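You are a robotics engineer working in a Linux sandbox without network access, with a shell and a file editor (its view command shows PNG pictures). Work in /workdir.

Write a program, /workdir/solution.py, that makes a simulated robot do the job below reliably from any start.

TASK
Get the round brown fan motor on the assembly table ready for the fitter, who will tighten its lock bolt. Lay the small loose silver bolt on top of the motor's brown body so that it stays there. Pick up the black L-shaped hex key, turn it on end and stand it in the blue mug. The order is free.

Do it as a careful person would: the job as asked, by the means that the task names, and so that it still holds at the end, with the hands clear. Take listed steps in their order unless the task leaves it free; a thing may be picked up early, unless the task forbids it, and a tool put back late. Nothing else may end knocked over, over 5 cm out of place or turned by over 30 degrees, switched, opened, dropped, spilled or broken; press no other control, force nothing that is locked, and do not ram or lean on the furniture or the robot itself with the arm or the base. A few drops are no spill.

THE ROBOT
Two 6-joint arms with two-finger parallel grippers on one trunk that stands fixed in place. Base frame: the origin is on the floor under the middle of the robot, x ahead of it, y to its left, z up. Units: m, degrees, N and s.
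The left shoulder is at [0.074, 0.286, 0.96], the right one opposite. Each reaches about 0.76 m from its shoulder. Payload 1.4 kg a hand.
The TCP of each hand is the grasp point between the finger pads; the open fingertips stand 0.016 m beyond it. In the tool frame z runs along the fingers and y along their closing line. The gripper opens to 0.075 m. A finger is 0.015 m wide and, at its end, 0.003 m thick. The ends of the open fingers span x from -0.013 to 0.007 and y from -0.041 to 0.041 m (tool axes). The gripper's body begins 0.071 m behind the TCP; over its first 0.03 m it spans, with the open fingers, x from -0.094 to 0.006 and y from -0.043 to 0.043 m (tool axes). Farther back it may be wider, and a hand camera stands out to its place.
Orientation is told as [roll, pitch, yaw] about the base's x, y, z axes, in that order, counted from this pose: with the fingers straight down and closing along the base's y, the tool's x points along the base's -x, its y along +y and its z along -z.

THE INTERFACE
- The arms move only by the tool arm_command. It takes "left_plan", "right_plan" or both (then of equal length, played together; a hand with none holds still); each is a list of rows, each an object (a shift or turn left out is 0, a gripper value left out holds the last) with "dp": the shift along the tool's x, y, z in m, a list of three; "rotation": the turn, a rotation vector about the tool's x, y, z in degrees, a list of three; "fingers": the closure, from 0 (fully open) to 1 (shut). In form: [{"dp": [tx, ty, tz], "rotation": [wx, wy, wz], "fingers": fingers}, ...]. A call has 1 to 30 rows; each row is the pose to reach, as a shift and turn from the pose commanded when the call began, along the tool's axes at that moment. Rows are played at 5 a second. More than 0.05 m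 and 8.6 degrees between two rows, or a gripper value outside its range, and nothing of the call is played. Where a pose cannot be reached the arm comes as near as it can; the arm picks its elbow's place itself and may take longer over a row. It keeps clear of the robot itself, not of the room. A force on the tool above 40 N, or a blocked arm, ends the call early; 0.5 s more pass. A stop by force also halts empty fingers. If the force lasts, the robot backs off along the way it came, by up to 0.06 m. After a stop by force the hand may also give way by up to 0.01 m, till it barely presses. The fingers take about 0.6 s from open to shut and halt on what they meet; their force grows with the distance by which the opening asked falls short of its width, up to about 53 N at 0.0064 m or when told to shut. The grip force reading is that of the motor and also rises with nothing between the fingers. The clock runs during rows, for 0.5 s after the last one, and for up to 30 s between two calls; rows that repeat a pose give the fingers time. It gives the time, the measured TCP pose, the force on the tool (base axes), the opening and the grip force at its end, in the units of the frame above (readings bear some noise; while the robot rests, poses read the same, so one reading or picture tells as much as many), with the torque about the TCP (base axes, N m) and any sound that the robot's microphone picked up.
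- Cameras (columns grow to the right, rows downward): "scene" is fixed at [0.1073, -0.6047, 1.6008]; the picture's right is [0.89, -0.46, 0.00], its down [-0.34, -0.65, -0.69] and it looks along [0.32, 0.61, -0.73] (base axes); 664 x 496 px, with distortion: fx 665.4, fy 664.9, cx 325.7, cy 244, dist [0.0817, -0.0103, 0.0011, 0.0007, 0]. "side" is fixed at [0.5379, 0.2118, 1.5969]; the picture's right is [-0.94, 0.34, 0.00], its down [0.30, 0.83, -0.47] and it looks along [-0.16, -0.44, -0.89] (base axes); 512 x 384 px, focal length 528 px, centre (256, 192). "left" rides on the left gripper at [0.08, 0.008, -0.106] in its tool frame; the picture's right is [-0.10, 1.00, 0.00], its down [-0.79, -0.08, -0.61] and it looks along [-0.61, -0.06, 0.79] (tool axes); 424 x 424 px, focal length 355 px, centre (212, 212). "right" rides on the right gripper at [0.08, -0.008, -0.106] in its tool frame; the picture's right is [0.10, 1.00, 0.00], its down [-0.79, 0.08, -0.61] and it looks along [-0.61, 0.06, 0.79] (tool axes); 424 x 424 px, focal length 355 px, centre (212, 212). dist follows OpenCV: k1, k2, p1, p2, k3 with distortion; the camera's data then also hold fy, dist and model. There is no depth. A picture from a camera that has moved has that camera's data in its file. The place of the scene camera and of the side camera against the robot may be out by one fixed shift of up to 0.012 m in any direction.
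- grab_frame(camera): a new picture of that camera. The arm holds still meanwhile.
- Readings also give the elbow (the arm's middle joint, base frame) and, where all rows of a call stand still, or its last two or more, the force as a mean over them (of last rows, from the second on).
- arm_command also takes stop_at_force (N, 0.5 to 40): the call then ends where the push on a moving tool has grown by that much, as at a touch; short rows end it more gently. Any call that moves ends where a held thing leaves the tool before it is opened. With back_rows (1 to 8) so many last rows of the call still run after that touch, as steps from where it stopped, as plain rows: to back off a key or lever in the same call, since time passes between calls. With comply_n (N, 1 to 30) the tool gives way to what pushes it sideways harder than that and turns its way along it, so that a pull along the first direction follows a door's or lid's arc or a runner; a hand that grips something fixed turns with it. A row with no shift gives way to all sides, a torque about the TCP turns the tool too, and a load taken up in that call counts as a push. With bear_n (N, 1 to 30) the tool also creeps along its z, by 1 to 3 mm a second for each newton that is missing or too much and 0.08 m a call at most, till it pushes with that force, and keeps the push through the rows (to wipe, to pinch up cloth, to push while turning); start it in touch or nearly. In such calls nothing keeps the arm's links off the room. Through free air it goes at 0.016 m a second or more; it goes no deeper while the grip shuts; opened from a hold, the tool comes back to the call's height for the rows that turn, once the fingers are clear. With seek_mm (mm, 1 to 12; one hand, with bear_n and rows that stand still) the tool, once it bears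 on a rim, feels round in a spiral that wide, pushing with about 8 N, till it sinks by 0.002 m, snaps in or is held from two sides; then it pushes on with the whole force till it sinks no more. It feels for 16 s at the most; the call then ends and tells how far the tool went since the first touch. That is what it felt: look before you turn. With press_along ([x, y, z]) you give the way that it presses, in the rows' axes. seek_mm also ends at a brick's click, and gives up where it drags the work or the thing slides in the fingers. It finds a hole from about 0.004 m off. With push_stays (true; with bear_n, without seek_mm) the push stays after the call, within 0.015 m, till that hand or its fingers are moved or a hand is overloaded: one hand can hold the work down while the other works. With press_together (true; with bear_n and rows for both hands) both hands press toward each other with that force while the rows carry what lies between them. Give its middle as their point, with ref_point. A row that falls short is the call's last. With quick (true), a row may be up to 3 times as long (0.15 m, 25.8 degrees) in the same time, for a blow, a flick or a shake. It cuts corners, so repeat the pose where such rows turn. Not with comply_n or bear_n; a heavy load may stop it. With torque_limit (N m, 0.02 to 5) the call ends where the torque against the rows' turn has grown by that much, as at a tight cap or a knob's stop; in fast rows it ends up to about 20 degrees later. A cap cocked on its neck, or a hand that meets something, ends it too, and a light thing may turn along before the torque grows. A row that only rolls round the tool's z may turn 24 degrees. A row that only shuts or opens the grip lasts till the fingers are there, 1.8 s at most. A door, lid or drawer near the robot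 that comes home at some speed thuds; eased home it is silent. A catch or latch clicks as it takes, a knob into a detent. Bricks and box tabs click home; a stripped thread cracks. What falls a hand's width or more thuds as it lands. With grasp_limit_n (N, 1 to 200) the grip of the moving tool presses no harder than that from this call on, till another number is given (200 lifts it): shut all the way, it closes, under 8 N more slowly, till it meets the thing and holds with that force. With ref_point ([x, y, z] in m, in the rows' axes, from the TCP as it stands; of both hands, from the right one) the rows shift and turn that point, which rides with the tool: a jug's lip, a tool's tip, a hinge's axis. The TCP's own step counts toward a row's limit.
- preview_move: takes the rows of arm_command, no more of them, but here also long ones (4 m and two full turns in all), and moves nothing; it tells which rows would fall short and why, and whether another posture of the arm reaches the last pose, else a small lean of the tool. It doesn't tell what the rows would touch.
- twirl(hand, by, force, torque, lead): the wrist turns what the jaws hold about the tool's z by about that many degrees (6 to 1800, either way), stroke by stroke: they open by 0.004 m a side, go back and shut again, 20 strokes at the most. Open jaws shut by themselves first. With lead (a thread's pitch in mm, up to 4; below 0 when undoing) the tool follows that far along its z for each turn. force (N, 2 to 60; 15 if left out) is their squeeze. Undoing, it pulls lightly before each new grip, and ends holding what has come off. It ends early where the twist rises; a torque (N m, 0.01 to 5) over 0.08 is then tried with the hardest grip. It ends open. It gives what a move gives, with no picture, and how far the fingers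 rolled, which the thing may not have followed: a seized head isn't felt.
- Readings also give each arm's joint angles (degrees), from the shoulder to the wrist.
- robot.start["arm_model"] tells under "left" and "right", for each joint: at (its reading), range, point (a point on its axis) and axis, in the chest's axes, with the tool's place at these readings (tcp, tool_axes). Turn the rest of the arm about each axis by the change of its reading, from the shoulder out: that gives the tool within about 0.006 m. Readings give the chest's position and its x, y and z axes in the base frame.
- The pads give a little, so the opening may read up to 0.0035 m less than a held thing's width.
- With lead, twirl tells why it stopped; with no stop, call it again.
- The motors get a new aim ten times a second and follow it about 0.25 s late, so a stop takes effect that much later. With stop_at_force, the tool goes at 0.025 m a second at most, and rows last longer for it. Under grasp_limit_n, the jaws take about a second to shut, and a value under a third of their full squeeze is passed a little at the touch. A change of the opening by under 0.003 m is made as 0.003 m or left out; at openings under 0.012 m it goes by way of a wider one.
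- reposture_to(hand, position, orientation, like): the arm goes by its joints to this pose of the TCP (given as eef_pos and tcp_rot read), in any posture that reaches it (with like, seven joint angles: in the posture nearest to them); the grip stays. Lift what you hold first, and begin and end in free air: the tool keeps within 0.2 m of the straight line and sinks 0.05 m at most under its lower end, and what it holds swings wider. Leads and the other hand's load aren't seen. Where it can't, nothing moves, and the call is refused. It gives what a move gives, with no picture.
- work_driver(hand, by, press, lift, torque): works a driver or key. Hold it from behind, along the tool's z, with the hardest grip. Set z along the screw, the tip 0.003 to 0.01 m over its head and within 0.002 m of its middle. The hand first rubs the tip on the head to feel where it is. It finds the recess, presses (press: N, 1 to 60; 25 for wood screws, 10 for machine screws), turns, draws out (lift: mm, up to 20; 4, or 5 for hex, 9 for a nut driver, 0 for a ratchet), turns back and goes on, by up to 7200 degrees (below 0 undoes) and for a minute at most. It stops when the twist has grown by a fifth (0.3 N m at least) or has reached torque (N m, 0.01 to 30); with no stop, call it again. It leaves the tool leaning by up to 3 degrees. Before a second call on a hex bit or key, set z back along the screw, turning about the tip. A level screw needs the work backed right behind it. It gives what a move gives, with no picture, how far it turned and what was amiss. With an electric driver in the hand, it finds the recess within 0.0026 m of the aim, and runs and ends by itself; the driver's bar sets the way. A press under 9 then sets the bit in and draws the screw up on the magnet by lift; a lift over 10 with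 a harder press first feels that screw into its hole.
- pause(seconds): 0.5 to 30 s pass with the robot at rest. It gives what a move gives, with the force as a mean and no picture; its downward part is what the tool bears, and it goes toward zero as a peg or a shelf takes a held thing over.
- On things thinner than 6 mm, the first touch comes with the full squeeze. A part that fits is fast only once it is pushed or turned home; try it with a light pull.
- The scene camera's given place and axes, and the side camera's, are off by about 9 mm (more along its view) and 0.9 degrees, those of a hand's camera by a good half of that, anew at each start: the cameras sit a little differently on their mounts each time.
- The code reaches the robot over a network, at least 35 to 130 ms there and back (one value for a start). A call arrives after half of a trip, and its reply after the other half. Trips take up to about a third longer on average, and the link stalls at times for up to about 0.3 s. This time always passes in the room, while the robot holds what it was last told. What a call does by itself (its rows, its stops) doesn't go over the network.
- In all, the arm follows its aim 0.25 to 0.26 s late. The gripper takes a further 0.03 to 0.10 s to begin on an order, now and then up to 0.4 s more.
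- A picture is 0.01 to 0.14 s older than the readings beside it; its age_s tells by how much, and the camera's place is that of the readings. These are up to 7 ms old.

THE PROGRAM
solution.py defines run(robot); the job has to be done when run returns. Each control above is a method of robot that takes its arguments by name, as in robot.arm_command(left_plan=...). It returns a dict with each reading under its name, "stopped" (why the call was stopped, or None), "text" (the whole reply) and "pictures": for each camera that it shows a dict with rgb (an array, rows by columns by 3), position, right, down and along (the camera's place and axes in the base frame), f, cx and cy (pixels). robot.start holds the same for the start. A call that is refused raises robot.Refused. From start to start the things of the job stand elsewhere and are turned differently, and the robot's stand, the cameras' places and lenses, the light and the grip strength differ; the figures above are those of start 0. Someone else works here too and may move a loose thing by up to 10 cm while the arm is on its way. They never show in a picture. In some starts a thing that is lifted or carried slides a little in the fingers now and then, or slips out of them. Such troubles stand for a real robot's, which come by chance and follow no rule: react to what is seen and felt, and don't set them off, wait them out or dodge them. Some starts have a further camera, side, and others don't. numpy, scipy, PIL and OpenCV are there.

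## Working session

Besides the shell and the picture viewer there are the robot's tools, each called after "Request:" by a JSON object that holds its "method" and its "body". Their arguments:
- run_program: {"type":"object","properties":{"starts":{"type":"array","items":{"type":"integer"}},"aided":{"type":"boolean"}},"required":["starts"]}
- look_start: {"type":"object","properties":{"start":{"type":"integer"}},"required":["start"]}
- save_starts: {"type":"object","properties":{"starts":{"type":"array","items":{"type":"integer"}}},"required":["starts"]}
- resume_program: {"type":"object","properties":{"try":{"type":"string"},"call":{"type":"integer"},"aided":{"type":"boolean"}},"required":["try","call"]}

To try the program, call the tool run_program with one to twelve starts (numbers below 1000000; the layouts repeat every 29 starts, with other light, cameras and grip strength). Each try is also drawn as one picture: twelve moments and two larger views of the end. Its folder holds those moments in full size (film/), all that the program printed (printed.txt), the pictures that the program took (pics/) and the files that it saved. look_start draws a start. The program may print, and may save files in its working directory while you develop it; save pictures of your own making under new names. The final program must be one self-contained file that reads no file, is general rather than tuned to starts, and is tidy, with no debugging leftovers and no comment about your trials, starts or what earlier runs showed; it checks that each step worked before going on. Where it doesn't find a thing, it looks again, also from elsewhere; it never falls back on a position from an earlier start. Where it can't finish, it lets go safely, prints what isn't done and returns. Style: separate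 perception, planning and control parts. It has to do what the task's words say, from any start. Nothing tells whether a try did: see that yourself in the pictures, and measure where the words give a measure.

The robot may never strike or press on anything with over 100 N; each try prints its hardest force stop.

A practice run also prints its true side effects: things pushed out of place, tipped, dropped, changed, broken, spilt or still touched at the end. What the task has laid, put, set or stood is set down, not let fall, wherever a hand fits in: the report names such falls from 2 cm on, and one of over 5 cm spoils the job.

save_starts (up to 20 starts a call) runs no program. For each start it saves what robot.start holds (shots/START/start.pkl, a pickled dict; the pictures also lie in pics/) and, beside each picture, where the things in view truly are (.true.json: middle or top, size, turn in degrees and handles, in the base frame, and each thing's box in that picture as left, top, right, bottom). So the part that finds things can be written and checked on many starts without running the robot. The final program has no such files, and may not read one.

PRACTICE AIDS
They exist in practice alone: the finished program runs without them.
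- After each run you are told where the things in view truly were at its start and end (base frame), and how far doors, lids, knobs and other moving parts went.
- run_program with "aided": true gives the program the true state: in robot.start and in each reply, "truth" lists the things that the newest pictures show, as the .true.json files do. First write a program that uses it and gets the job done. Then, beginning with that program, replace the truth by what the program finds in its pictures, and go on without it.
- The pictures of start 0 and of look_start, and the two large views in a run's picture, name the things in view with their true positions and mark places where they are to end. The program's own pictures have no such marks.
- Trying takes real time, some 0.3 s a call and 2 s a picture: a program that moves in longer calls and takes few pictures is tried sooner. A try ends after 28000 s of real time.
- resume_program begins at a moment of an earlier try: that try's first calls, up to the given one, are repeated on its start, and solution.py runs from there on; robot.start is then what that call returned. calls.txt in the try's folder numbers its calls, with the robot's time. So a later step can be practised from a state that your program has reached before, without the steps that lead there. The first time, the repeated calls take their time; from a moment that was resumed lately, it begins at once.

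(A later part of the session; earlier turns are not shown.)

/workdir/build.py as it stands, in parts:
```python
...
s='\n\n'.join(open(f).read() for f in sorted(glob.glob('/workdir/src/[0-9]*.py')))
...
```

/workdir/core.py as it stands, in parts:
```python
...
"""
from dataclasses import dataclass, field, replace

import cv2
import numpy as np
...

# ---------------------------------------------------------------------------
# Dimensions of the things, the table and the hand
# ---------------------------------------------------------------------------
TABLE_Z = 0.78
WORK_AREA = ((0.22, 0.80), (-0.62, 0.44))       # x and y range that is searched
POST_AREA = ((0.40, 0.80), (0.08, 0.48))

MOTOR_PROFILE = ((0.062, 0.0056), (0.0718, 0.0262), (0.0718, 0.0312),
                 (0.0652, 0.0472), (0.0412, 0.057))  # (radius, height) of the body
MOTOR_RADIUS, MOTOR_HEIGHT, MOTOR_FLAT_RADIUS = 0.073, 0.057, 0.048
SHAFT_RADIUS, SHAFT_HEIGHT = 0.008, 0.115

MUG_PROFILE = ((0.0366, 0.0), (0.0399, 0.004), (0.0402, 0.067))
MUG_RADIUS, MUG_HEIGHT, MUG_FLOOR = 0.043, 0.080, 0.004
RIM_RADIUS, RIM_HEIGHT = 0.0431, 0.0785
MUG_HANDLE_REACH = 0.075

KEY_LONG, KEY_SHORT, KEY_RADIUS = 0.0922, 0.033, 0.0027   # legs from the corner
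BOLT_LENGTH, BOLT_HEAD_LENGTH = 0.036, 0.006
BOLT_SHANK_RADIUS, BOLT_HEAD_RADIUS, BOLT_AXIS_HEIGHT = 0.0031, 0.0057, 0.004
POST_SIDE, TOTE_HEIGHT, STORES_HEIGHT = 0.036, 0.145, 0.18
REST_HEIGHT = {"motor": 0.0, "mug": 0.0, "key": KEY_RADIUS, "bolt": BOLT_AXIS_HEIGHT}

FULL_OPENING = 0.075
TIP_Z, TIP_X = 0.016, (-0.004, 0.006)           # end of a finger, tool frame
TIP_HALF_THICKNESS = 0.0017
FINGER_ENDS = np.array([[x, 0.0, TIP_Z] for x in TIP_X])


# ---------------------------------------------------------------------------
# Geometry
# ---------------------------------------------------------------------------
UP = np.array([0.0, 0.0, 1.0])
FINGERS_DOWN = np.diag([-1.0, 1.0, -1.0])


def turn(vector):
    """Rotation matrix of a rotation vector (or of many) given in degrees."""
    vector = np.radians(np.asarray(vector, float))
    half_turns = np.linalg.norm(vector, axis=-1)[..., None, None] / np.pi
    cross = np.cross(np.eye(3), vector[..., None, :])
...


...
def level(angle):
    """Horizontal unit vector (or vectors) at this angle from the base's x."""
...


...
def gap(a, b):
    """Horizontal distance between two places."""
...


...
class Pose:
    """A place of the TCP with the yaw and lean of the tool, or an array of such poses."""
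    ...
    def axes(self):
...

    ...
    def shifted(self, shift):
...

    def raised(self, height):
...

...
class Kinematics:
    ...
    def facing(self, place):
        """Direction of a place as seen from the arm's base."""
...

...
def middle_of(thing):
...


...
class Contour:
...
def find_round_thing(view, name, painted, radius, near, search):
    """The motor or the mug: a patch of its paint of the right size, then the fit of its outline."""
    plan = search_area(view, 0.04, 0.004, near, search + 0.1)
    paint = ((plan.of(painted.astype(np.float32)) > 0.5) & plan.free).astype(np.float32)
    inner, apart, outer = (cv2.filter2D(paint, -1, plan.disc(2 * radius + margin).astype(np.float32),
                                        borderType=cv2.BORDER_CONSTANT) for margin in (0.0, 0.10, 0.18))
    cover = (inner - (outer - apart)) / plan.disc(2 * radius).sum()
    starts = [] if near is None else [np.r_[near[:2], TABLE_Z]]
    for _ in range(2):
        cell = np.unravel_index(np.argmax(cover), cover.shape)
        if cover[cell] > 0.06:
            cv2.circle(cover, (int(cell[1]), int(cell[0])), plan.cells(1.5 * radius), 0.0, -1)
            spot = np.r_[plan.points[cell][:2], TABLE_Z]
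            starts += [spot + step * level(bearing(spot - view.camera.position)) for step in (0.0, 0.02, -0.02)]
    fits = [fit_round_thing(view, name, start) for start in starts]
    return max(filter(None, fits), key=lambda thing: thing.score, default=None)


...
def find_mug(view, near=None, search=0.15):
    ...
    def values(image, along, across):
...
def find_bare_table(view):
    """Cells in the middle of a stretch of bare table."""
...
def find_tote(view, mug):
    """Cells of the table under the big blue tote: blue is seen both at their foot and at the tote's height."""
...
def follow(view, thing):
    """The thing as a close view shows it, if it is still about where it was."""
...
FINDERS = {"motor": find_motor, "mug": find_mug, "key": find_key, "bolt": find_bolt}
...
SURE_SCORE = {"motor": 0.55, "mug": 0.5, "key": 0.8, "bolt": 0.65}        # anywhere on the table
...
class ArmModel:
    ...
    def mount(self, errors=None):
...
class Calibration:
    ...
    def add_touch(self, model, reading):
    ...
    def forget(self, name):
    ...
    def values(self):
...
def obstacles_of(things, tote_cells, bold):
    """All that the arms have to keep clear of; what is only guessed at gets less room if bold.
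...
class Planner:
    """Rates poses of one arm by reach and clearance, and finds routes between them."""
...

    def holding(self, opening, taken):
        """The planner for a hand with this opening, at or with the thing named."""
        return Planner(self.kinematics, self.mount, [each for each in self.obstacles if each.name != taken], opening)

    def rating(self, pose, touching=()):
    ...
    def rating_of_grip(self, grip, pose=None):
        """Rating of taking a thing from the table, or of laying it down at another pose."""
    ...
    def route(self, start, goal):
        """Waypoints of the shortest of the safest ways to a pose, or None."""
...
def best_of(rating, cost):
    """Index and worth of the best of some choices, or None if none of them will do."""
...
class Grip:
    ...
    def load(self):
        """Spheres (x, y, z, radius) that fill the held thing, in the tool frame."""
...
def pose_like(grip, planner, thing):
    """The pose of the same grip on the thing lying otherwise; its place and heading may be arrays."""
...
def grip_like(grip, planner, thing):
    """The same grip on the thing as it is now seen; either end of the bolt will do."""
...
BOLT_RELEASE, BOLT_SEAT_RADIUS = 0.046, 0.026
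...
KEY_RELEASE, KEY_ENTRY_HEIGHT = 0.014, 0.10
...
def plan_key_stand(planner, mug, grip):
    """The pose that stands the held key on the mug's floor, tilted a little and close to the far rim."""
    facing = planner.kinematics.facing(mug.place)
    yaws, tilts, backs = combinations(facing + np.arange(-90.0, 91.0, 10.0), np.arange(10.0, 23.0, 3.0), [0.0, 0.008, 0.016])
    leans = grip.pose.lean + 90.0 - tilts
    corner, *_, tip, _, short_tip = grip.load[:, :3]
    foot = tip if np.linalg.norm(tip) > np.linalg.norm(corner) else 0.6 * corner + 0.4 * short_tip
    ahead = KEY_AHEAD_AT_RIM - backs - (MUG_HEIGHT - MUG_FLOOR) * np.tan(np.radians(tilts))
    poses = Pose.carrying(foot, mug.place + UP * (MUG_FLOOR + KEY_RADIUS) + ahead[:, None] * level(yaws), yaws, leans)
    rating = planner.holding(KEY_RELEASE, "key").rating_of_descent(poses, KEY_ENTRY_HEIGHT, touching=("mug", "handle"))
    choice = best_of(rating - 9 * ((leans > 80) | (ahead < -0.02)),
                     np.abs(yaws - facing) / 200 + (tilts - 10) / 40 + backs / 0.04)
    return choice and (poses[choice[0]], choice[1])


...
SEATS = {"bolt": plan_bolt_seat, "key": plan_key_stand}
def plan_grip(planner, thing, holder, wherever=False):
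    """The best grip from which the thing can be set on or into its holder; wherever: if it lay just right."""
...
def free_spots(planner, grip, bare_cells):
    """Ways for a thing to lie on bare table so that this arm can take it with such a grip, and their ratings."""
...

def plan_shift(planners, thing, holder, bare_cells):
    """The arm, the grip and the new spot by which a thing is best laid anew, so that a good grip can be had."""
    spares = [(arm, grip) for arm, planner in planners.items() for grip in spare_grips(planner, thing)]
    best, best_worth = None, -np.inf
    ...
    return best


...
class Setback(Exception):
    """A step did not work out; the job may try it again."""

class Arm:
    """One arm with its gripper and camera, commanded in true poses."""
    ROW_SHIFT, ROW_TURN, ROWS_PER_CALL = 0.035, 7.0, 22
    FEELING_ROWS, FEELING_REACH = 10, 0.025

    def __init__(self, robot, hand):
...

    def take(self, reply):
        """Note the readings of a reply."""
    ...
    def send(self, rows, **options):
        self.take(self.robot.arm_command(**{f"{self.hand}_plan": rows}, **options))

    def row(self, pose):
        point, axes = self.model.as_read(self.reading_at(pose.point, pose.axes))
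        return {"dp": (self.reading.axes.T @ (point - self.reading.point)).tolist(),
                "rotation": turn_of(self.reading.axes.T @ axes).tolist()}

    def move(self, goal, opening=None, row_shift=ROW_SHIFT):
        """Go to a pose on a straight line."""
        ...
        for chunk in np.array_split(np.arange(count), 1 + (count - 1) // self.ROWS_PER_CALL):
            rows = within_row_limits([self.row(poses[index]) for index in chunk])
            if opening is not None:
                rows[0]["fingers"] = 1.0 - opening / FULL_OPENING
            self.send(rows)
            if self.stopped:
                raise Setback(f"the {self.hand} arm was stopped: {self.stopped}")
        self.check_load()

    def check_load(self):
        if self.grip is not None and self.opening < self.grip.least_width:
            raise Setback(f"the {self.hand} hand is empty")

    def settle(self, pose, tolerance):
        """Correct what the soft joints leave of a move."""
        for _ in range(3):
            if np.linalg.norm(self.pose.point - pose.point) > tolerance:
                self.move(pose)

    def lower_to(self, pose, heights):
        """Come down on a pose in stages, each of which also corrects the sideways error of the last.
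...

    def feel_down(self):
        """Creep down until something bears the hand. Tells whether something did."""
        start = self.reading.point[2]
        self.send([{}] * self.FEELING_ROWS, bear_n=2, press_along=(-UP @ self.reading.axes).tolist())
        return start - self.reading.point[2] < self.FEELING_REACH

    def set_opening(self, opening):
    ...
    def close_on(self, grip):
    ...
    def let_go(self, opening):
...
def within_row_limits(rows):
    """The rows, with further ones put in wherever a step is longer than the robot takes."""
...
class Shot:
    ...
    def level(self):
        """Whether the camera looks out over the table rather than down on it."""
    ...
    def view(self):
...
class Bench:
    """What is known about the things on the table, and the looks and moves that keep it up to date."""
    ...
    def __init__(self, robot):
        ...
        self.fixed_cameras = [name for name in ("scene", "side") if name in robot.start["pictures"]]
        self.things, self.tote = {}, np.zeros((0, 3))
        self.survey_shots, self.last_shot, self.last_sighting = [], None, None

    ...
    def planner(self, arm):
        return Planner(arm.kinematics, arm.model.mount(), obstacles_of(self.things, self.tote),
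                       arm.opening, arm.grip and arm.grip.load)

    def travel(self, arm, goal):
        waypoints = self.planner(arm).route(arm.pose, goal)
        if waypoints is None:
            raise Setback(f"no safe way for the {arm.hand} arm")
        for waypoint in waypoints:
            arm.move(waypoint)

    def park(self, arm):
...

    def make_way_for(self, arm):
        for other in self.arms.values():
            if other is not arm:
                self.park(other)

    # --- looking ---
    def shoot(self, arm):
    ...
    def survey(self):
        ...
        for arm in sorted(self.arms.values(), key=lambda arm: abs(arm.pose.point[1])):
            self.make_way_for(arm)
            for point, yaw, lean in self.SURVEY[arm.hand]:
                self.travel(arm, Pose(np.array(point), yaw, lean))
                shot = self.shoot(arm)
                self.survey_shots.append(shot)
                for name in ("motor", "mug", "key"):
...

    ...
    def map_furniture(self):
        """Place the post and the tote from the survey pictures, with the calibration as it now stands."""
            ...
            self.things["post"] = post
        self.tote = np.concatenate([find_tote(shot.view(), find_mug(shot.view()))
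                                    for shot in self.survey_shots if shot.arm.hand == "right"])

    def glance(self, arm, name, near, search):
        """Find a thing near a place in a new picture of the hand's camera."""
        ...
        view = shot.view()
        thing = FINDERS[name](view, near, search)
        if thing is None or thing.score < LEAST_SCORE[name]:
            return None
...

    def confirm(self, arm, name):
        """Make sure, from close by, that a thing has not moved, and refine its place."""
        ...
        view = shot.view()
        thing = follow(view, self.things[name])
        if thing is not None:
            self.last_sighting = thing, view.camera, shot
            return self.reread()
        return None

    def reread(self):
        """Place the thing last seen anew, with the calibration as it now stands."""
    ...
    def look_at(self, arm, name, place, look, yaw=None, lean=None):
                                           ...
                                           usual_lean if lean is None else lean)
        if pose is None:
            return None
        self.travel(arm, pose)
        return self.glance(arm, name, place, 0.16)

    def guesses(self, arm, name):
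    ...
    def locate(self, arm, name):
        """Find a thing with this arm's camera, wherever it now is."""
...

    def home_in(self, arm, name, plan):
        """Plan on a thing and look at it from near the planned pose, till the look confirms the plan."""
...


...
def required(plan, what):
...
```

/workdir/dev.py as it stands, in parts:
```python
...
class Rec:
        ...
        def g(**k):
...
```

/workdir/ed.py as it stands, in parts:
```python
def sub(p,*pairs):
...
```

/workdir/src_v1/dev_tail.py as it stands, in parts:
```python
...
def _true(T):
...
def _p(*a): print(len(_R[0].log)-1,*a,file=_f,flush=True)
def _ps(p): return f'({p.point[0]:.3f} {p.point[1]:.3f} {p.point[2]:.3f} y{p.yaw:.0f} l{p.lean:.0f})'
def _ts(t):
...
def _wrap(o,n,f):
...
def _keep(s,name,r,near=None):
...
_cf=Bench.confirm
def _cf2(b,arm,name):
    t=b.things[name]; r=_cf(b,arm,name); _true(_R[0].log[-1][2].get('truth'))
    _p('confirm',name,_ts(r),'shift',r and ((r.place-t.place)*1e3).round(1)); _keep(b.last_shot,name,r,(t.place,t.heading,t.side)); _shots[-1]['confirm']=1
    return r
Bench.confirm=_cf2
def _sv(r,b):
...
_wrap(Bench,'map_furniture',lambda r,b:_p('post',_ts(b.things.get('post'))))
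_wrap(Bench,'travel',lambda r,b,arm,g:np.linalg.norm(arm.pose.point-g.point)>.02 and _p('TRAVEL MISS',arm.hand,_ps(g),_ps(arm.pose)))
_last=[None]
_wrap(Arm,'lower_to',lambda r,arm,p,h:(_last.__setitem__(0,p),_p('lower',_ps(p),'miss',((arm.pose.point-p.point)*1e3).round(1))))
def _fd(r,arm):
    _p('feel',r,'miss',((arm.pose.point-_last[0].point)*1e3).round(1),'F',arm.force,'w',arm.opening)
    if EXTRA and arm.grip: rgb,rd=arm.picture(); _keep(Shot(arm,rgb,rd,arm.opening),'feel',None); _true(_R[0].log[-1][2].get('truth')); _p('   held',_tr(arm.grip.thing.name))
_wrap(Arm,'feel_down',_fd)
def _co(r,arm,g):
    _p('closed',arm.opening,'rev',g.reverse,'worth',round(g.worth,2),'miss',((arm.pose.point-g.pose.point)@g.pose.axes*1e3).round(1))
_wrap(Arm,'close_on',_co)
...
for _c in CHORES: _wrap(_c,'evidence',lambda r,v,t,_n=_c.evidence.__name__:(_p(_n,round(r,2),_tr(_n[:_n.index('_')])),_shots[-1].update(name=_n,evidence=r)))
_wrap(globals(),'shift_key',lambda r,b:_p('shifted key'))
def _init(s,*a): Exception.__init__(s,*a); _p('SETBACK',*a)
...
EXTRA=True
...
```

```bash
cd /workdir && cat > e.py <<'E'
from ed import *
sub('40_planning.py',('np.arange(10.0, 23.0, 3.0)','np.arange(12.0, 25.0, 3.0)'),('(tilts - 10) / 40','(tilts - 12) / 40'))
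sub('50_control.py',('''    FEELING_ROWS, FEELING_REACH = 10, 0.025
''','''    CREEP_PER_ROW = 0.0032
'''),
('''        self.take(self.robot.arm_command(**{f"{self.hand}_plan": rows}, **options))
''','''        try:
            self.take(self.robot.arm_command(**{f"{self.hand}_plan": rows}, **options))
        except self.robot.Refused as refusal:
            raise Setback(f"the {self.hand} arm refused a move: {refusal}") from refusal
'''),
('def move(self, goal, opening=None, row_shift=ROW_SHIFT):','def move(self, goal, row_shift=ROW_SHIFT):'),
('''            rows = within_row_limits([self.row(poses[index]) for index in chunk])
            if opening is not None:
                rows[0]["fingers"] = 1.0 - opening / FULL_OPENING
            self.send(rows)
''','''            self.send(within_row_limits([self.row(poses[index]) for index in chunk]))
'''),
('''        self.check_load()

    def check_load(self):
        if self.grip is not None and self.opening < self.grip.least_width:
            raise Setback(f"the {self.hand} hand is empty")

    def settle(self, pose, tolerance):
        """Correct what the soft joints leave of a move."""
        for _ in range(3):
            if np.linalg.norm(self.pose.point - pose.point) > tolerance:
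                self.move(pose)
''','''        if self.lost_its_load:
            raise Setback(f"the {self.hand} hand is empty")
        if np.linalg.norm(self.pose.point - goal.point) > 0.04:
            raise Setback(f"the {self.hand} arm fell short")

    @property
    def lost_its_load(self):
        return self.grip is not None and self.opening < self.grip.least_width
'''),
('''    def feel_down(self):
        """Creep down until something bears the hand. Tells whether something did."""
        start = self.reading.point[2]
        self.send([{}] * self.FEELING_ROWS, bear_n=2, press_along=(-UP @ self.reading.axes).tolist())
        return start - self.reading.point[2] < self.FEELING_REACH
''','''    def feel_down(self, reach=0.025):
        """Creep down until something bears the hand. Tells whether something did within this reach."""
        start = self.reading.point[2]
        self.send([{}] * (round(reach / self.CREEP_PER_ROW) + 2), bear_n=2, press_along=(-UP @ self.reading.axes).tolist())
        return start - self.reading.point[2] < reach
'''))
sub('55_tracking.py',('''        self.things, self.tote = {}, np.zeros((0, 3))
''','''        self.things, self.tote, self.bold = {}, np.zeros((0, 3)), False
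'''),
('''        return Planner(arm.kinematics, arm.model.mount(), obstacles_of(self.things, self.tote),
                       arm.opening, arm.grip and arm.grip.load)
''','''        planner = Planner(arm.kinematics, arm.model.mount(), obstacles_of(self.things, self.tote, self.bold), arm.opening)
        return planner.holding(arm.opening, arm.grip.thing.name, arm.grip.load) if arm.grip else planner
'''),
('''        waypoints = self.planner(arm).route(arm.pose, goal)
        if waypoints is None:
            raise Setback(f"no safe way for the {arm.hand} arm")
        for waypoint in waypoints:
            arm.move(waypoint)
''','''        for waypoint in required(self.planner(arm).route(arm.pose, goal), f"no safe way for the {arm.hand} arm"):
            arm.move(waypoint)

    def travel_if_safe(self, arm, goal):
        """Tells whether there was a safe way."""
        waypoints = goal and self.planner(arm).route(arm.pose, goal)
        for waypoint in waypoints or ():
            arm.move(waypoint)
        return bool(waypoints)
'''),
('''                self.travel(arm, Pose(np.array(point), yaw, lean))
                shot = self.shoot(arm)
''','''                if not self.travel_if_safe(arm, Pose(np.array(point), yaw, lean)):
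                    continue
                shot = self.shoot(arm)
'''),
('''        self.tote = np.concatenate([find_tote(shot.view(), find_mug(shot.view()))
                                    for shot in self.survey_shots if shot.arm.hand == "right"])
''','''        views = [shot.view() for shot in self.survey_shots if shot.arm.hand == "right"]
        self.tote = np.concatenate([np.zeros((0, 3))] + [find_tote(view, find_mug(view)) for view in views])

    def bare_table(self):
        return np.concatenate([np.zeros((0, 3))] + [find_bare_table(shot.view()) for shot in self.survey_shots])

    def notice_moves(self, view, apart_from):
        """Keep track of the big things wherever a picture happens to show that they were moved."""
        for name in {"motor", "mug"} & self.things.keys() - {apart_from}:
            thing = FINDERS[name](view, self.things[name].place)
            if thing and thing.score > SURE_SCORE[name] and gap(thing.place, self.things[name].place) > 0.035:
                self.things[name] = thing
                self.calibration.forget(name)
'''),
('''        thing = FINDERS[name](view, near, search)
        if thing is None''','''        self.notice_moves(view, name)
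        thing = FINDERS[name](view, near, search)
        if thing is None'''),
('''        thing = follow(view, self.things[name])
        if thing is not None:
            self.last_sighting = thing, view.camera, shot
            return self.reread()
        return None
''','''        self.notice_moves(view, name)
        thing = required(follow(view, self.things[name]), f"the {name} is no longer where it was")
        self.last_sighting = thing, view.camera, shot
        return self.reread()
'''),
('''        if pose is None:
            return None
        self.travel(arm, pose)
        return self.glance(arm, name, place, 0.16)
''','''        return self.glance(arm, name, place, 0.16) if self.travel_if_safe(arm, pose) else None
'''))
sub('40_planning.py',('''    def holding(self, opening, taken):
        """The planner for a hand with this opening, at or with the thing named."""
        return Planner(self.kinematics, self.mount, [each for each in self.obstacles if each.name != taken], opening)
''','''    def holding(self, opening, taken, load=None):
        """The planner for a hand with this opening, at or with the thing named."""
        return Planner(self.kinematics, self.mount, [each for each in self.obstacles if each.name != taken], opening, load)
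'''),
('''def plan_shift(''','''def plan_put_back(planner, grip, near, bare_cells):
    """The pose and the spot for laying the held thing down close by, or else where it was taken."""
    spots, ratings = free_spots(planner, grip, bare_cells)
    if len(ratings) == 0:
        return grip.pose, grip.thing
    poses = pose_like(grip, planner, spots)
    index, _ = best_of(ratings, np.linalg.norm(poses.point - near.point, axis=1) + np.abs(poses.yaw - near.yaw) / 900)
    return poses[index], replace(spots, place=spots.place[index], heading=spots.heading[index])


def plan_shift('''),
('''    """The arm, the grip and the new spot by which a thing is best laid anew, so that a good grip can be had."""''',
 '''    """The arm, its grip, its last pose and the spot by which a thing is best laid anew for a good grip."""'''))
sub('50_control.py',('''class Arm:
''','''def required(result, complaint):
    if result is None:
        raise Setback(complaint)
    return result


class Arm:
'''))
open('/workdir/src/60_job.py','w').write('''# ---------------------------------------------------------------------------
# The job
# ---------------------------------------------------------------------------
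APPROACH = (0.035, 0.022, 0.012)      # heights of the stages by which the hand comes down
ATTEMPTS = 7
NO_WORTH = -9.0


# --- taking and laying -----------------------------------------------------
def pick_up(bench, arm, name, plan):
    """Take a lying thing; plan gives the grip for the thing as last seen."""
    grip = plan(bench.home_in(arm, name, lambda thing: plan(thing).pose))
    arm.set_opening(grip.opening)
    bench.travel(arm, grip.pose.raised(APPROACH[0]))
    for _ in range(3):
        grip = adapted(bench, arm, grip, bench.confirm(arm, name))
        arm.lower_to(grip.pose, APPROACH[1:])
        if not arm.feel_down() or arm.pose.point[2] > grip.pose.point[2] + 0.012:
            raise Setback(f"the fingers did not find the table at the {name}")
        bench.calibration.add_touch(arm.model, arm.reading)
        grip = grip_like(grip, bench.planner(arm), bench.reread())
        along, across, _ = (arm.pose.point - grip.pose.point) @ turn(UP * grip.pose.yaw)
        if abs(along) < 0.004 and abs(across) < 0.007:
            break
        arm.move(grip.pose.raised(APPROACH[0] + 0.01))
    else:
        raise Setback(f"the fingers kept missing the {name}")
    arm.close_on(replace(grip, pose=Pose(arm.pose.point - across * level(grip.pose.yaw + 90.0), grip.pose.yaw, arm.pose.lean)))
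    bench.calibration.forget(name)
    arm.move(arm.pose.raised(0.06), row_shift=0.015)


def adapted(bench, arm, grip, thing):
    """The same grip on the thing as it is now seen, provided that there is still room for it."""
    grip = grip_like(grip, bench.planner(arm), thing)
    if bench.planner(arm).rating_of_grip(grip) < -0.25:
        raise Setback(f"there is no longer room to take the {thing.name} that way")
    return grip


def set_down(arm, pose, heights, release, tolerance):
    """Lower the held thing until it is borne, and let go only if that is at the expected height."""
    arm.lower_to(pose, heights)
    borne = arm.feel_down()
    if arm.lost_its_load or not borne or not -tolerance[0] < arm.pose.point[2] - pose.point[2] < tolerance[1]:
        raise Setback(f"the {arm.grip.thing.name} did not come to rest at the height expected")
    arm.let_go(release)


def withdraw(arm, shift):
    arm.move(arm.pose.shifted(shift), row_shift=0.01)
    arm.let_go(FULL_OPENING)


def lay_on_table(bench, arm, pose, spot):
    bench.travel(arm, pose.raised(APPROACH[0] + 0.01))
    set_down(arm, pose, APPROACH, arm.grip.opening, (0.015, 0.03))
    bench.things[spot.name] = spot
    withdraw(arm, 0.06 * UP)


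def put_back(bench):
    """Lay down on the table whatever a hand still holds."""
    for arm in bench.arms.values():
        if arm.grip is not None:
            lay_on_table(bench, arm, *plan_put_back(bench.planner(arm), arm.grip, arm.pose, bench.bare_table()))


# --- fetching --------------------------------------------------------------
def nearest_arm(bench, name):
    if name not in bench.things:
        return bench.arms["left" if name in ("key", "mug") else "right"]
    return min(bench.arms.values(), key=lambda arm: gap(arm.kinematics.base, bench.things[name].place))


def grip_for(bench, arm, chore, wherever=False):
    return plan_grip(bench.planner(arm), bench.things[chore.thing], bench.things[chore.holder], wherever)


def choose_arm(bench, chore, regret):
    """An arm that has seen both things for itself and has a grip within regret of the best there could be."""
    def worth(arm, wherever=False):
        grip = grip_for(bench, arm, chore, wherever)
        return grip.worth if grip else NO_WORTH

    def enough():
        return max(max(worth(arm, wherever=True) for arm in bench.arms.values()) - regret, NO_WORTH + 1)

    for name in (chore.holder, chore.thing):
        if name not in bench.things:
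            bench.locate(nearest_arm(bench, name), name)
    if max(map(worth, bench.arms.values())) < enough():
        bench.inspect(nearest_arm(bench, chore.thing), chore.holder, chore.thing)
    for arm in sorted(bench.arms.values(), key=worth, reverse=True):
        if worth(arm) >= enough():
            bench.inspect(arm, chore.holder, chore.thing)
            if worth(arm) >= enough() - 0.2:
                return arm
    return None


def shift(bench, chore):
    """Lay the thing anew, where and how an arm can take it well, if there is a way to."""
    plan = plan_shift({arm: bench.planner(arm) for arm in bench.arms.values()},
                      bench.things[chore.thing], bench.things[chore.holder], bench.bare_table())
    if plan is not None:
        arm, grip, pose, spot = plan
        bench.locate(arm, chore.thing)
        pick_up(bench, arm, chore.thing, lambda thing: adapted(bench, arm, grip, thing))
        lay_on_table(bench, arm, pose, spot)


def fetch(bench, chore):
    """Pick the thing up with a grip from which it can be delivered, and tell the arm that holds it."""
    complaint = f"no way to take the {chore.thing} to the {chore.holder}"
    for regret in (0.75, 1.2):
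        arm = choose_arm(bench, chore, regret)
        if arm is not None:
            break
        shift(bench, chore)
    else:
        bench.bold = True
        arm = required(choose_arm(bench, chore, np.inf), complaint)
    pick_up(bench, arm, chore.thing, lambda thing: required(grip_for(bench, arm, chore), complaint))
    return arm


# --- delivering ------------------------------------------------------------
def seat_pose(bench, arm, holder):
    """The pose in which the held thing rests on or in its holder, planned on a close look."""
    def plan(seen):
        return required(SEATS[arm.grip.thing.name](bench.planner(arm), seen, arm.grip), f"the {holder} is out of reach")[0]

    return plan(bench.home_in(arm, holder, plan))


def corrected(bench, arm, pose, holder):
    """The pose, corrected by a last look at the motor or the mug that it was planned on."""
    before = bench.things[holder]
    return pose.shifted((bench.confirm(arm, holder).place - before.place) * [1, 1, 0])


def stand_key(bench, arm):
    pose = seat_pose(bench, arm, "mug")
    entry = pose.shifted(-0.008 * level(pose.yaw))
    bench.travel(arm, entry.raised(KEY_ENTRY_HEIGHT + 0.015))
    arm.lower_to(entry, (KEY_ENTRY_HEIGHT, KEY_ENTRY_HEIGHT - 0.01))
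    if arm.feel_down(0.04):
        raise Setback("the key met something at the mug's mouth")
    arm.lower_to(entry, (0.022,))
    set_down(arm, corrected(bench, arm, pose, "mug"), (0.011,), KEY_RELEASE, (0.012, 0.02))
    del bench.things["key"]
    withdraw(arm, 0.015 * UP - 0.05 * pose.axes[:, 2])


def lay_bolt(bench, arm):
    pose = seat_pose(bench, arm, "motor")
    clear = 0.05 * UP - 0.015 * level(pose.yaw)
    bench.travel(arm, pose.shifted(clear))
    arm.lower_to(pose.shifted(-0.005 * level(pose.yaw)), (0.03,))
    set_down(arm, corrected(bench, arm, pose, "motor"), (0.02, 0.011), BOLT_RELEASE, (0.009, 0.012))
    del bench.things["bolt"]
    withdraw(arm, clear)


# --- the whole -------------------------------------------------------------
@dataclass
class Chore:
    wording: str
    thing: str
    holder: str
    deliver: Callable
    evidence: Callable


CHORES = (Chore("stand the hex key in the mug", "key", "mug", stand_key, key_in_mug),
          Chore("lay the bolt on the motor", "bolt", "motor", lay_bolt, bolt_on_motor))


def is_done(bench, arm, chore):
    """Look at the motor or the mug, from other sides if need be, and judge the result."""
    holder = bench.things.get(chore.holder) or bench.locate(arm, chore.holder)
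    for swing in (0.0, 40.0, -40.0):
        holder = (bench.look_at(arm, holder.name, holder.place, bench.CHECK_LOOK, arm.kinematics.facing(holder.place) + swing)
                  or bench.locate(arm, holder.name))
        if chore.evidence(bench.last_shot.view(), holder) > 0.65:
            bench.things.pop(chore.thing, None)
            return True
    return False


def recover(bench):
    """After a setback: note what was lost and where, lift the hands and open those that hold nothing."""
    for arm in bench.arms.values():
        if arm.lost_its_load:
            lost, arm.grip = arm.grip.thing, None
            bench.things[lost.name] = replace(lost, place=lost.place + (arm.pose.point - middle_of(lost)) * [1, 1, 0])
        lift = UP * max(TABLE_Z + (0.2 if arm.grip else 0.12) - arm.pose.point[2], 0.0)
        if arm.grip is not None:
            arm.move(arm.pose.shifted(lift), row_shift=0.015)
        elif arm.opening < FULL_OPENING - 0.005:
            arm.let_go(min(arm.opening + 0.015, FULL_OPENING))
            withdraw(arm, lift)


def carry_out(bench, chore):
    """Fetch, deliver and check, going on from wherever a setback leaves things. Tells whether it is done."""
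    carrier, tries, bench.bold = None, 0, False
    for _ in range(ATTEMPTS):
        try:
            recover(bench)
            if carrier is not None and carrier.grip is None and is_done(bench, carrier, chore):
                return True
            if carrier is None or carrier.grip is None or tries == 2:
                carrier, tries = None, 0
                put_back(bench)
                carrier = fetch(bench, chore)
            tries += 1
            chore.deliver(bench, carrier)
            if is_done(bench, carrier, chore):
                return True
            print(f"The {chore.thing} is not seen where it was put")
        except Setback as setback:
            print(f"Setback: {setback}")
    return False


def persist(bench, step):
    """Do a step that has no check of its own, again after a setback."""
    for _ in range(3):
        try:
            recover(bench)
            return step(bench)
        except Setback as setback:
            print(f"Setback: {setback}")


def run(robot):
    bench = Bench(robot)
    persist(bench, Bench.survey)
    undone = CHORES
    for _ in range(2):
        undone = [chore for chore in undone if not carry_out(bench, chore)]
    persist(bench, put_back)
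    persist(bench, Bench.clear_hands)
    for chore in undone:
        print(f"Not done: {chore.wording}")
''')
sub('55_tracking.py',('''    def make_way_for(self, arm):
        for other in self.arms.values():
            if other is not arm:
                self.park(other)
''','''    def clear_hands(self, apart_from=None):
        for arm in self.arms.values():
            if arm is not apart_from:
                self.park(arm)
'''),('''            self.make_way_for(arm)
            for point''','''            self.clear_hands(apart_from=arm)
            for point'''),('''        self.make_way_for(arm)
        for place''','''        self.clear_hands(apart_from=arm)
        for place'''),
('''    def home_in(''','''    def inspect(self, arm, *names):
        """Look at these things in turn; that also sharpens the arm's calibration, and with it the furniture."""
        for name in names:
            self.locate(arm, name)
        self.map_furniture()

    def home_in('''))
sub('00_head.py',('from dataclasses import dataclass, field, replace\n','from dataclasses import dataclass, field, replace\nfrom typing import Callable\n'))
sub('dev_tail.py',("""    t=b.things[name]; r=_cf(b,arm,name); _true(_R[0].log[-1][2].get('truth'))
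    _p('confirm',name,_ts(r),'shift',r and ((r.place-t.place)*1e3).round(1)); _keep(b.last_shot,name,r,(t.place,t.heading,t.side)); _shots[-1]['confirm']=1
    return r
""","""    t=b.things[name]; r=None
    try: r=_cf(b,arm,name); return r
    finally:
        _true(_R[0].log[-1][2].get('truth'))
        _p('confirm',name,_ts(r),'shift',r and ((r.place-t.place)*1e3).round(1)); _keep(b.last_shot,name,r,(t.place,t.heading,t.side)); _shots[-1]['confirm']=1
"""),
("def _fd(r,arm):","def _fd(r,arm,reach=None):"),("if EXTRA and arm.grip:","if EXTRA and arm.grip and reach is None:"),
("""_p('closed',arm.opening,'rev',g.reverse,'worth',round(g.worth,2),'miss',((arm.pose.point-g.pose.point)@g.pose.axes*1e3).round(1))""",
 """_p('closed',arm.hand,g.thing.name,arm.opening,'rev',int(np.linalg.norm(g.load[0,:3])<.04),'worth',round(g.worth,2),_ps(g.pose))"""),
("_wrap(globals(),'shift_key',lambda r,b:_p('shifted key'))","_wrap(globals(),'lay_on_table',lambda r,b,a,p,s:_p('laid on table',s.name,_ps(p)))"),
("_wrap(Bench,'travel',lambda r,b,arm,g:np.linalg.norm(arm.pose.point-g.point)>.02 and _p('TRAVEL MISS',arm.hand,_ps(g),_ps(arm.pose)))",
 "_wrap(Arm,'move',lambda r,arm,g,**k:np.linalg.norm(arm.pose.point-g.point)>.022 and _p('MISS',arm.hand,_ps(g),_ps(arm.pose)))"))
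sub('60_job.py',('ATTEMPTS = 7','ATTEMPTS = 4'),('''    for _ in range(2):
        undone''','''    for _ in range(1):
        undone'''))
E
python3 e.py && python3 build.py dev && cat dev.py && python3 -m pyflakes core.py 2>&1 | head
```

```text
from lib import *
class Rec:
    "wraps the robot and records every reply"
    def __init__(s,robot): s.r=robot; s.log=[('start',{},robot.start)]; s.start=robot.start; s.Refused=robot.Refused
    def __getattr__(s,n):
        f=getattr(s.r,n)
        def g(**k):
            o=f(**k); s.log.append((n,k,o)); return o
        return g
    def save(s): pickle.dump(s.log,open('log.pkl','wb'))
class Arm:
    def __init__(s,robot,hand): s.r=robot; s.h=hand; s.o=robot.start; s.kin=Kin(robot.start,hand)
    @property
    def p(s): return np.array(s.o[s.h+'_eef_pos'])
    @property
    def R(s): return rot_from_reading(s.o[s.h+'_tcp_rot'])
    def move(s,p,R=None,fingers=None,step=0.04,**kw):
        p0,Rm=s.p,s.R; R=Rm if R is None else R
        d=Rm.T@(np.array(p)-p0); w=np.degrees(Rot.from_matrix(Rm.T@R).as_rotvec())
        n=int(max(np.ceil(np.linalg.norm(d)/step),np.ceil(np.linalg.norm(w)/7),1))
        rows=[{'dp':list(map(float,d*(i+1)/n)),'rotation':list(map(float,w*(i+1)/n))} for i in range(n)]
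        if fingers is not None: rows[0]['fingers']=fingers
        s.o=s.r.arm_command(**{s.h+'_plan':rows},**kw)
        print(s.h,'t',s.o['time'],'err mm',((s.p-p)*1000).round(1),'deg',np.degrees(Rot.from_matrix(s.R@R.T).as_rotvec()).round(1),'F',s.o[s.h+'_force'],s.o['stopped'],list(s.o.get('pictures',{})))
        return s.o
python3.13: No module named pyflakes
```

Request:
{"method": "run_program", "body": {"starts": [148,158,159,165,166,167,170,171], "aided": true}}

```text
start 148: the program ran to its end; ended at 141 s after 104 calls; force stops 0; side effects: none; picture: runs/015_start148/film.png
truly, at the start (base frame, m): mounting bolt middle [0.415, -0.302, 0.784], turned 48.0 degrees; fan motor middle [0.431, -0.167, 0.837], turned -170.0 degrees; hex key middle [0.391, 0.188, 0.782], turned 8.0 degrees; mug top [0.472, 0.061, 0.784], turned -25.0 degrees; enamel mug middle [0.486, 0.055, 0.82], turned -25.0 degrees; parts tote middle [0.532, -0.75, 0.85], turned -91.0 degrees
truly, at the end (base frame, m): mounting bolt middle [0.414, -0.172, 0.839], turned 105.0 degrees; fan motor middle [0.431, -0.167, 0.837], turned -170.0 degrees; hex key middle [0.492, 0.049, 0.83], turned 153.0 degrees; mug top [0.472, 0.061, 0.784], turned -25.0 degrees; bale of parts middle [0.516, 0.517, 0.871], turned -93.0 degrees; parts tote middle [0.532, -0.75, 0.85], turned -91.0 degrees

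start 158: the program ran to its end; ended at 206 s after 142 calls; force stops 0; side effects: none; picture: runs/015_start158/film.png
truly, at the start (base frame, m): mounting bolt middle [0.517, -0.125, 0.784], turned -50.0 degrees; fan motor middle [0.56, 0.02, 0.837], turned -85.0 degrees; hex key middle [0.403, 0.174, 0.782], turned -154.0 degrees; mug top [0.543, 0.199, 0.784], turned 6.0 degrees; enamel mug middle [0.558, 0.2, 0.82], turned 6.0 degrees; parts tote middle [0.554, -0.7, 0.85], turned -91.0 degrees
truly, at the end (base frame, m): mounting bolt middle [0.549, 0.012, 0.839], turned -57.0 degrees; fan motor middle [0.56, 0.02, 0.837], turned -85.0 degrees; hex key middle [0.571, 0.213, 0.82], turned 44.0 degrees; mug top [0.543, 0.199, 0.784], turned 5.0 degrees; bale of parts middle [0.466, 0.567, 0.871], turned -93.0 degrees; parts tote middle [0.554, -0.7, 0.85], turned -91.0 degrees
Setback: the right hand closed to 0.0000 m
Setback: the fingers did not find the table at the bolt

start 159: the program ran to its end; ended at 220 s after 147 calls; force stops 0; side effects: none; picture: runs/015_start159/film.png
truly, at the start (base frame, m): mounting bolt middle [0.387, -0.233, 0.784], turned 165.0 degrees; fan motor middle [0.531, -0.127, 0.837], turned 32.0 degrees; hex key middle [0.416, 0.196, 0.782], turned -175.0 degrees; mug top [0.563, 0.148, 0.784], turned 146.0 degrees; enamel mug middle [0.551, 0.156, 0.82], turned 146.0 degrees
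truly, at the end (base frame, m): mounting bolt middle [0.512, -0.131, 0.839], turned 110.0 degrees; fan motor middle [0.531, -0.127, 0.837], turned 32.0 degrees; hex key middle [0.583, 0.143, 0.828], turned 177.0 degrees; mug top [0.563, 0.148, 0.784], turned 146.0 degrees; bale of parts middle [0.466, 0.567, 0.871], turned -93.0 degrees; parts tote middle [0.547, -0.7, 0.85], turned -91.0 degrees
Setback: the key is no longer where it was

start 165: the program ran to its end; ended at 161 s after 95 calls; force stops 0; side effects: hexkey was dragged, not carried; picture: runs/015_start165/film.png
truly, at the start (base frame, m): mounting bolt middle [0.445, -0.222, 0.784], turned 35.0 degrees; fan motor middle [0.536, -0.011, 0.837], turned 98.0 degrees; hex key middle [0.347, 0.076, 0.782], turned 41.0 degrees; parts tote middle [0.487, -0.708, 0.85], turned -91.0 degrees; enamel mug middle [0.583, 0.151, 0.82], turned 172.0 degrees
truly, at the end (base frame, m): mounting bolt middle [0.521, -0.018, 0.839], turned 121.0 degrees; fan motor middle [0.536, -0.011, 0.837], turned 98.0 degrees; hex key middle [0.366, 0.017, 0.782], turned 44.0 degrees; bale of parts middle [0.516, 0.517, 0.871], turned -93.0 degrees; parts tote middle [0.487, -0.708, 0.85], turned -91.0 degrees
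Setback: the key is no longer where it was
Setback: the key is no longer where it was
Setback: the key is no longer where it was
Setback: the key is no longer where it was
Not done: stand the hex key in the mug

start 166: the program ran to its end; ended at 156 s after 108 calls; force stops 0; side effects: none; picture: runs/015_start166/film.png
truly, at the start (base frame, m): mounting bolt middle [0.387, -0.223, 0.784], turned -8.0 degrees; fan motor middle [0.353, -0.057, 0.837], turned 92.0 degrees; hex key middle [0.321, 0.295, 0.782], turned 117.0 degrees; enamel mug middle [0.461, 0.197, 0.82], turned 27.0 degrees; parts tote middle [0.379, -0.65, 0.85], turned -91.0 degrees; bale of parts middle [0.466, 0.617, 0.871], turned -93.0 degrees
truly, at the end (base frame, m): mounting bolt middle [0.315, -0.131, 0.839], turned 125.0 degrees; fan motor middle [0.33, -0.124, 0.837], turned 93.0 degrees; hex key middle [0.461, 0.208, 0.829], turned -126.0 degrees; parts tote middle [0.379, -0.65, 0.85], turned -91.0 degrees; bale of parts middle [0.466, 0.617, 0.871], turned -93.0 degrees

start 167: the program ran to its end; ended at 135 s after 95 calls; force stops 0; side effects: none; picture: runs/015_start167/film.png
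truly, at the start (base frame, m): mounting bolt middle [0.499, -0.198, 0.784], turned 120.0 degrees; fan motor middle [0.553, -0.052, 0.837], turned 81.0 degrees; hex key middle [0.453, 0.131, 0.782], turned -57.0 degrees; mug top [0.537, 0.252, 0.784], turned 167.0 degrees; enamel mug middle [0.522, 0.255, 0.82], turned 167.0 degrees
truly, at the end (base frame, m): mounting bolt middle [0.536, -0.059, 0.839], turned 116.0 degrees; fan motor middle [0.553, -0.052, 0.837], turned 81.0 degrees; hex key middle [0.453, 0.131, 0.782], turned -57.0 degrees; mug top [0.537, 0.252, 0.784], turned 167.0 degrees; bale of parts middle [0.516, 0.567, 0.871], turned -93.0 degrees
Setback: the key is no longer where it was
Setback: the key is no longer where it was
Setback: the key is no longer where it was
Setback: the key is no longer where it was
Not done: stand the hex key in the mug

start 170: the program ran to its end; ended at 230 s after 157 calls; force stops 0; side effects: none; picture: runs/015_start170/film.png
truly, at the start (base frame, m): mounting bolt middle [0.383, -0.232, 0.784], turned 7.0 degrees; fan motor middle [0.661, -0.133, 0.837], turned -61.0 degrees; hex key middle [0.546, 0.086, 0.782], turned 58.0 degrees; mug top [0.665, 0.102, 0.784], turned -29.0 degrees
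truly, at the end (base frame, m): mounting bolt middle [0.647, -0.136, 0.839], turned 108.0 degrees; fan motor middle [0.661, -0.133, 0.837], turned -61.0 degrees; hex key middle [0.686, 0.101, 0.83], turned -174.0 degrees; bale of parts middle [0.566, 0.517, 0.871], turned -93.0 degrees
Setback: the key met something at the mug's mouth
Setback: the key met something at the mug's mouth

start 171: the program ran to its end; ended at 118 s after 80 calls; force stops 0; side effects: none; picture: runs/015_start171/film.png
truly, at the start (base frame, m): mounting bolt middle [0.56, -0.266, 0.784], turned -116.0 degrees; fan motor middle [0.62, -0.022, 0.837], turned 13.0 degrees; hex key middle [0.492, 0.144, 0.782], turned 86.0 degrees; mug top [0.662, 0.24, 0.784], turned 0.0 degrees; enamel mug middle [0.677, 0.24, 0.82], turned 0.0 degrees; parts tote middle [0.63, -0.65, 0.85], turned -91.0 degrees
truly, at the end (base frame, m): mounting bolt middle [0.6, -0.03, 0.839], turned -58.0 degrees; fan motor middle [0.62, -0.022, 0.837], turned 13.0 degrees; hex key middle [0.673, 0.249, 0.828], turned -123.0 degrees; mug top [0.661, 0.24, 0.784], turned 1.0 degrees; bale of parts middle [0.516, 0.617, 0.871], turned -93.0 degrees
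```

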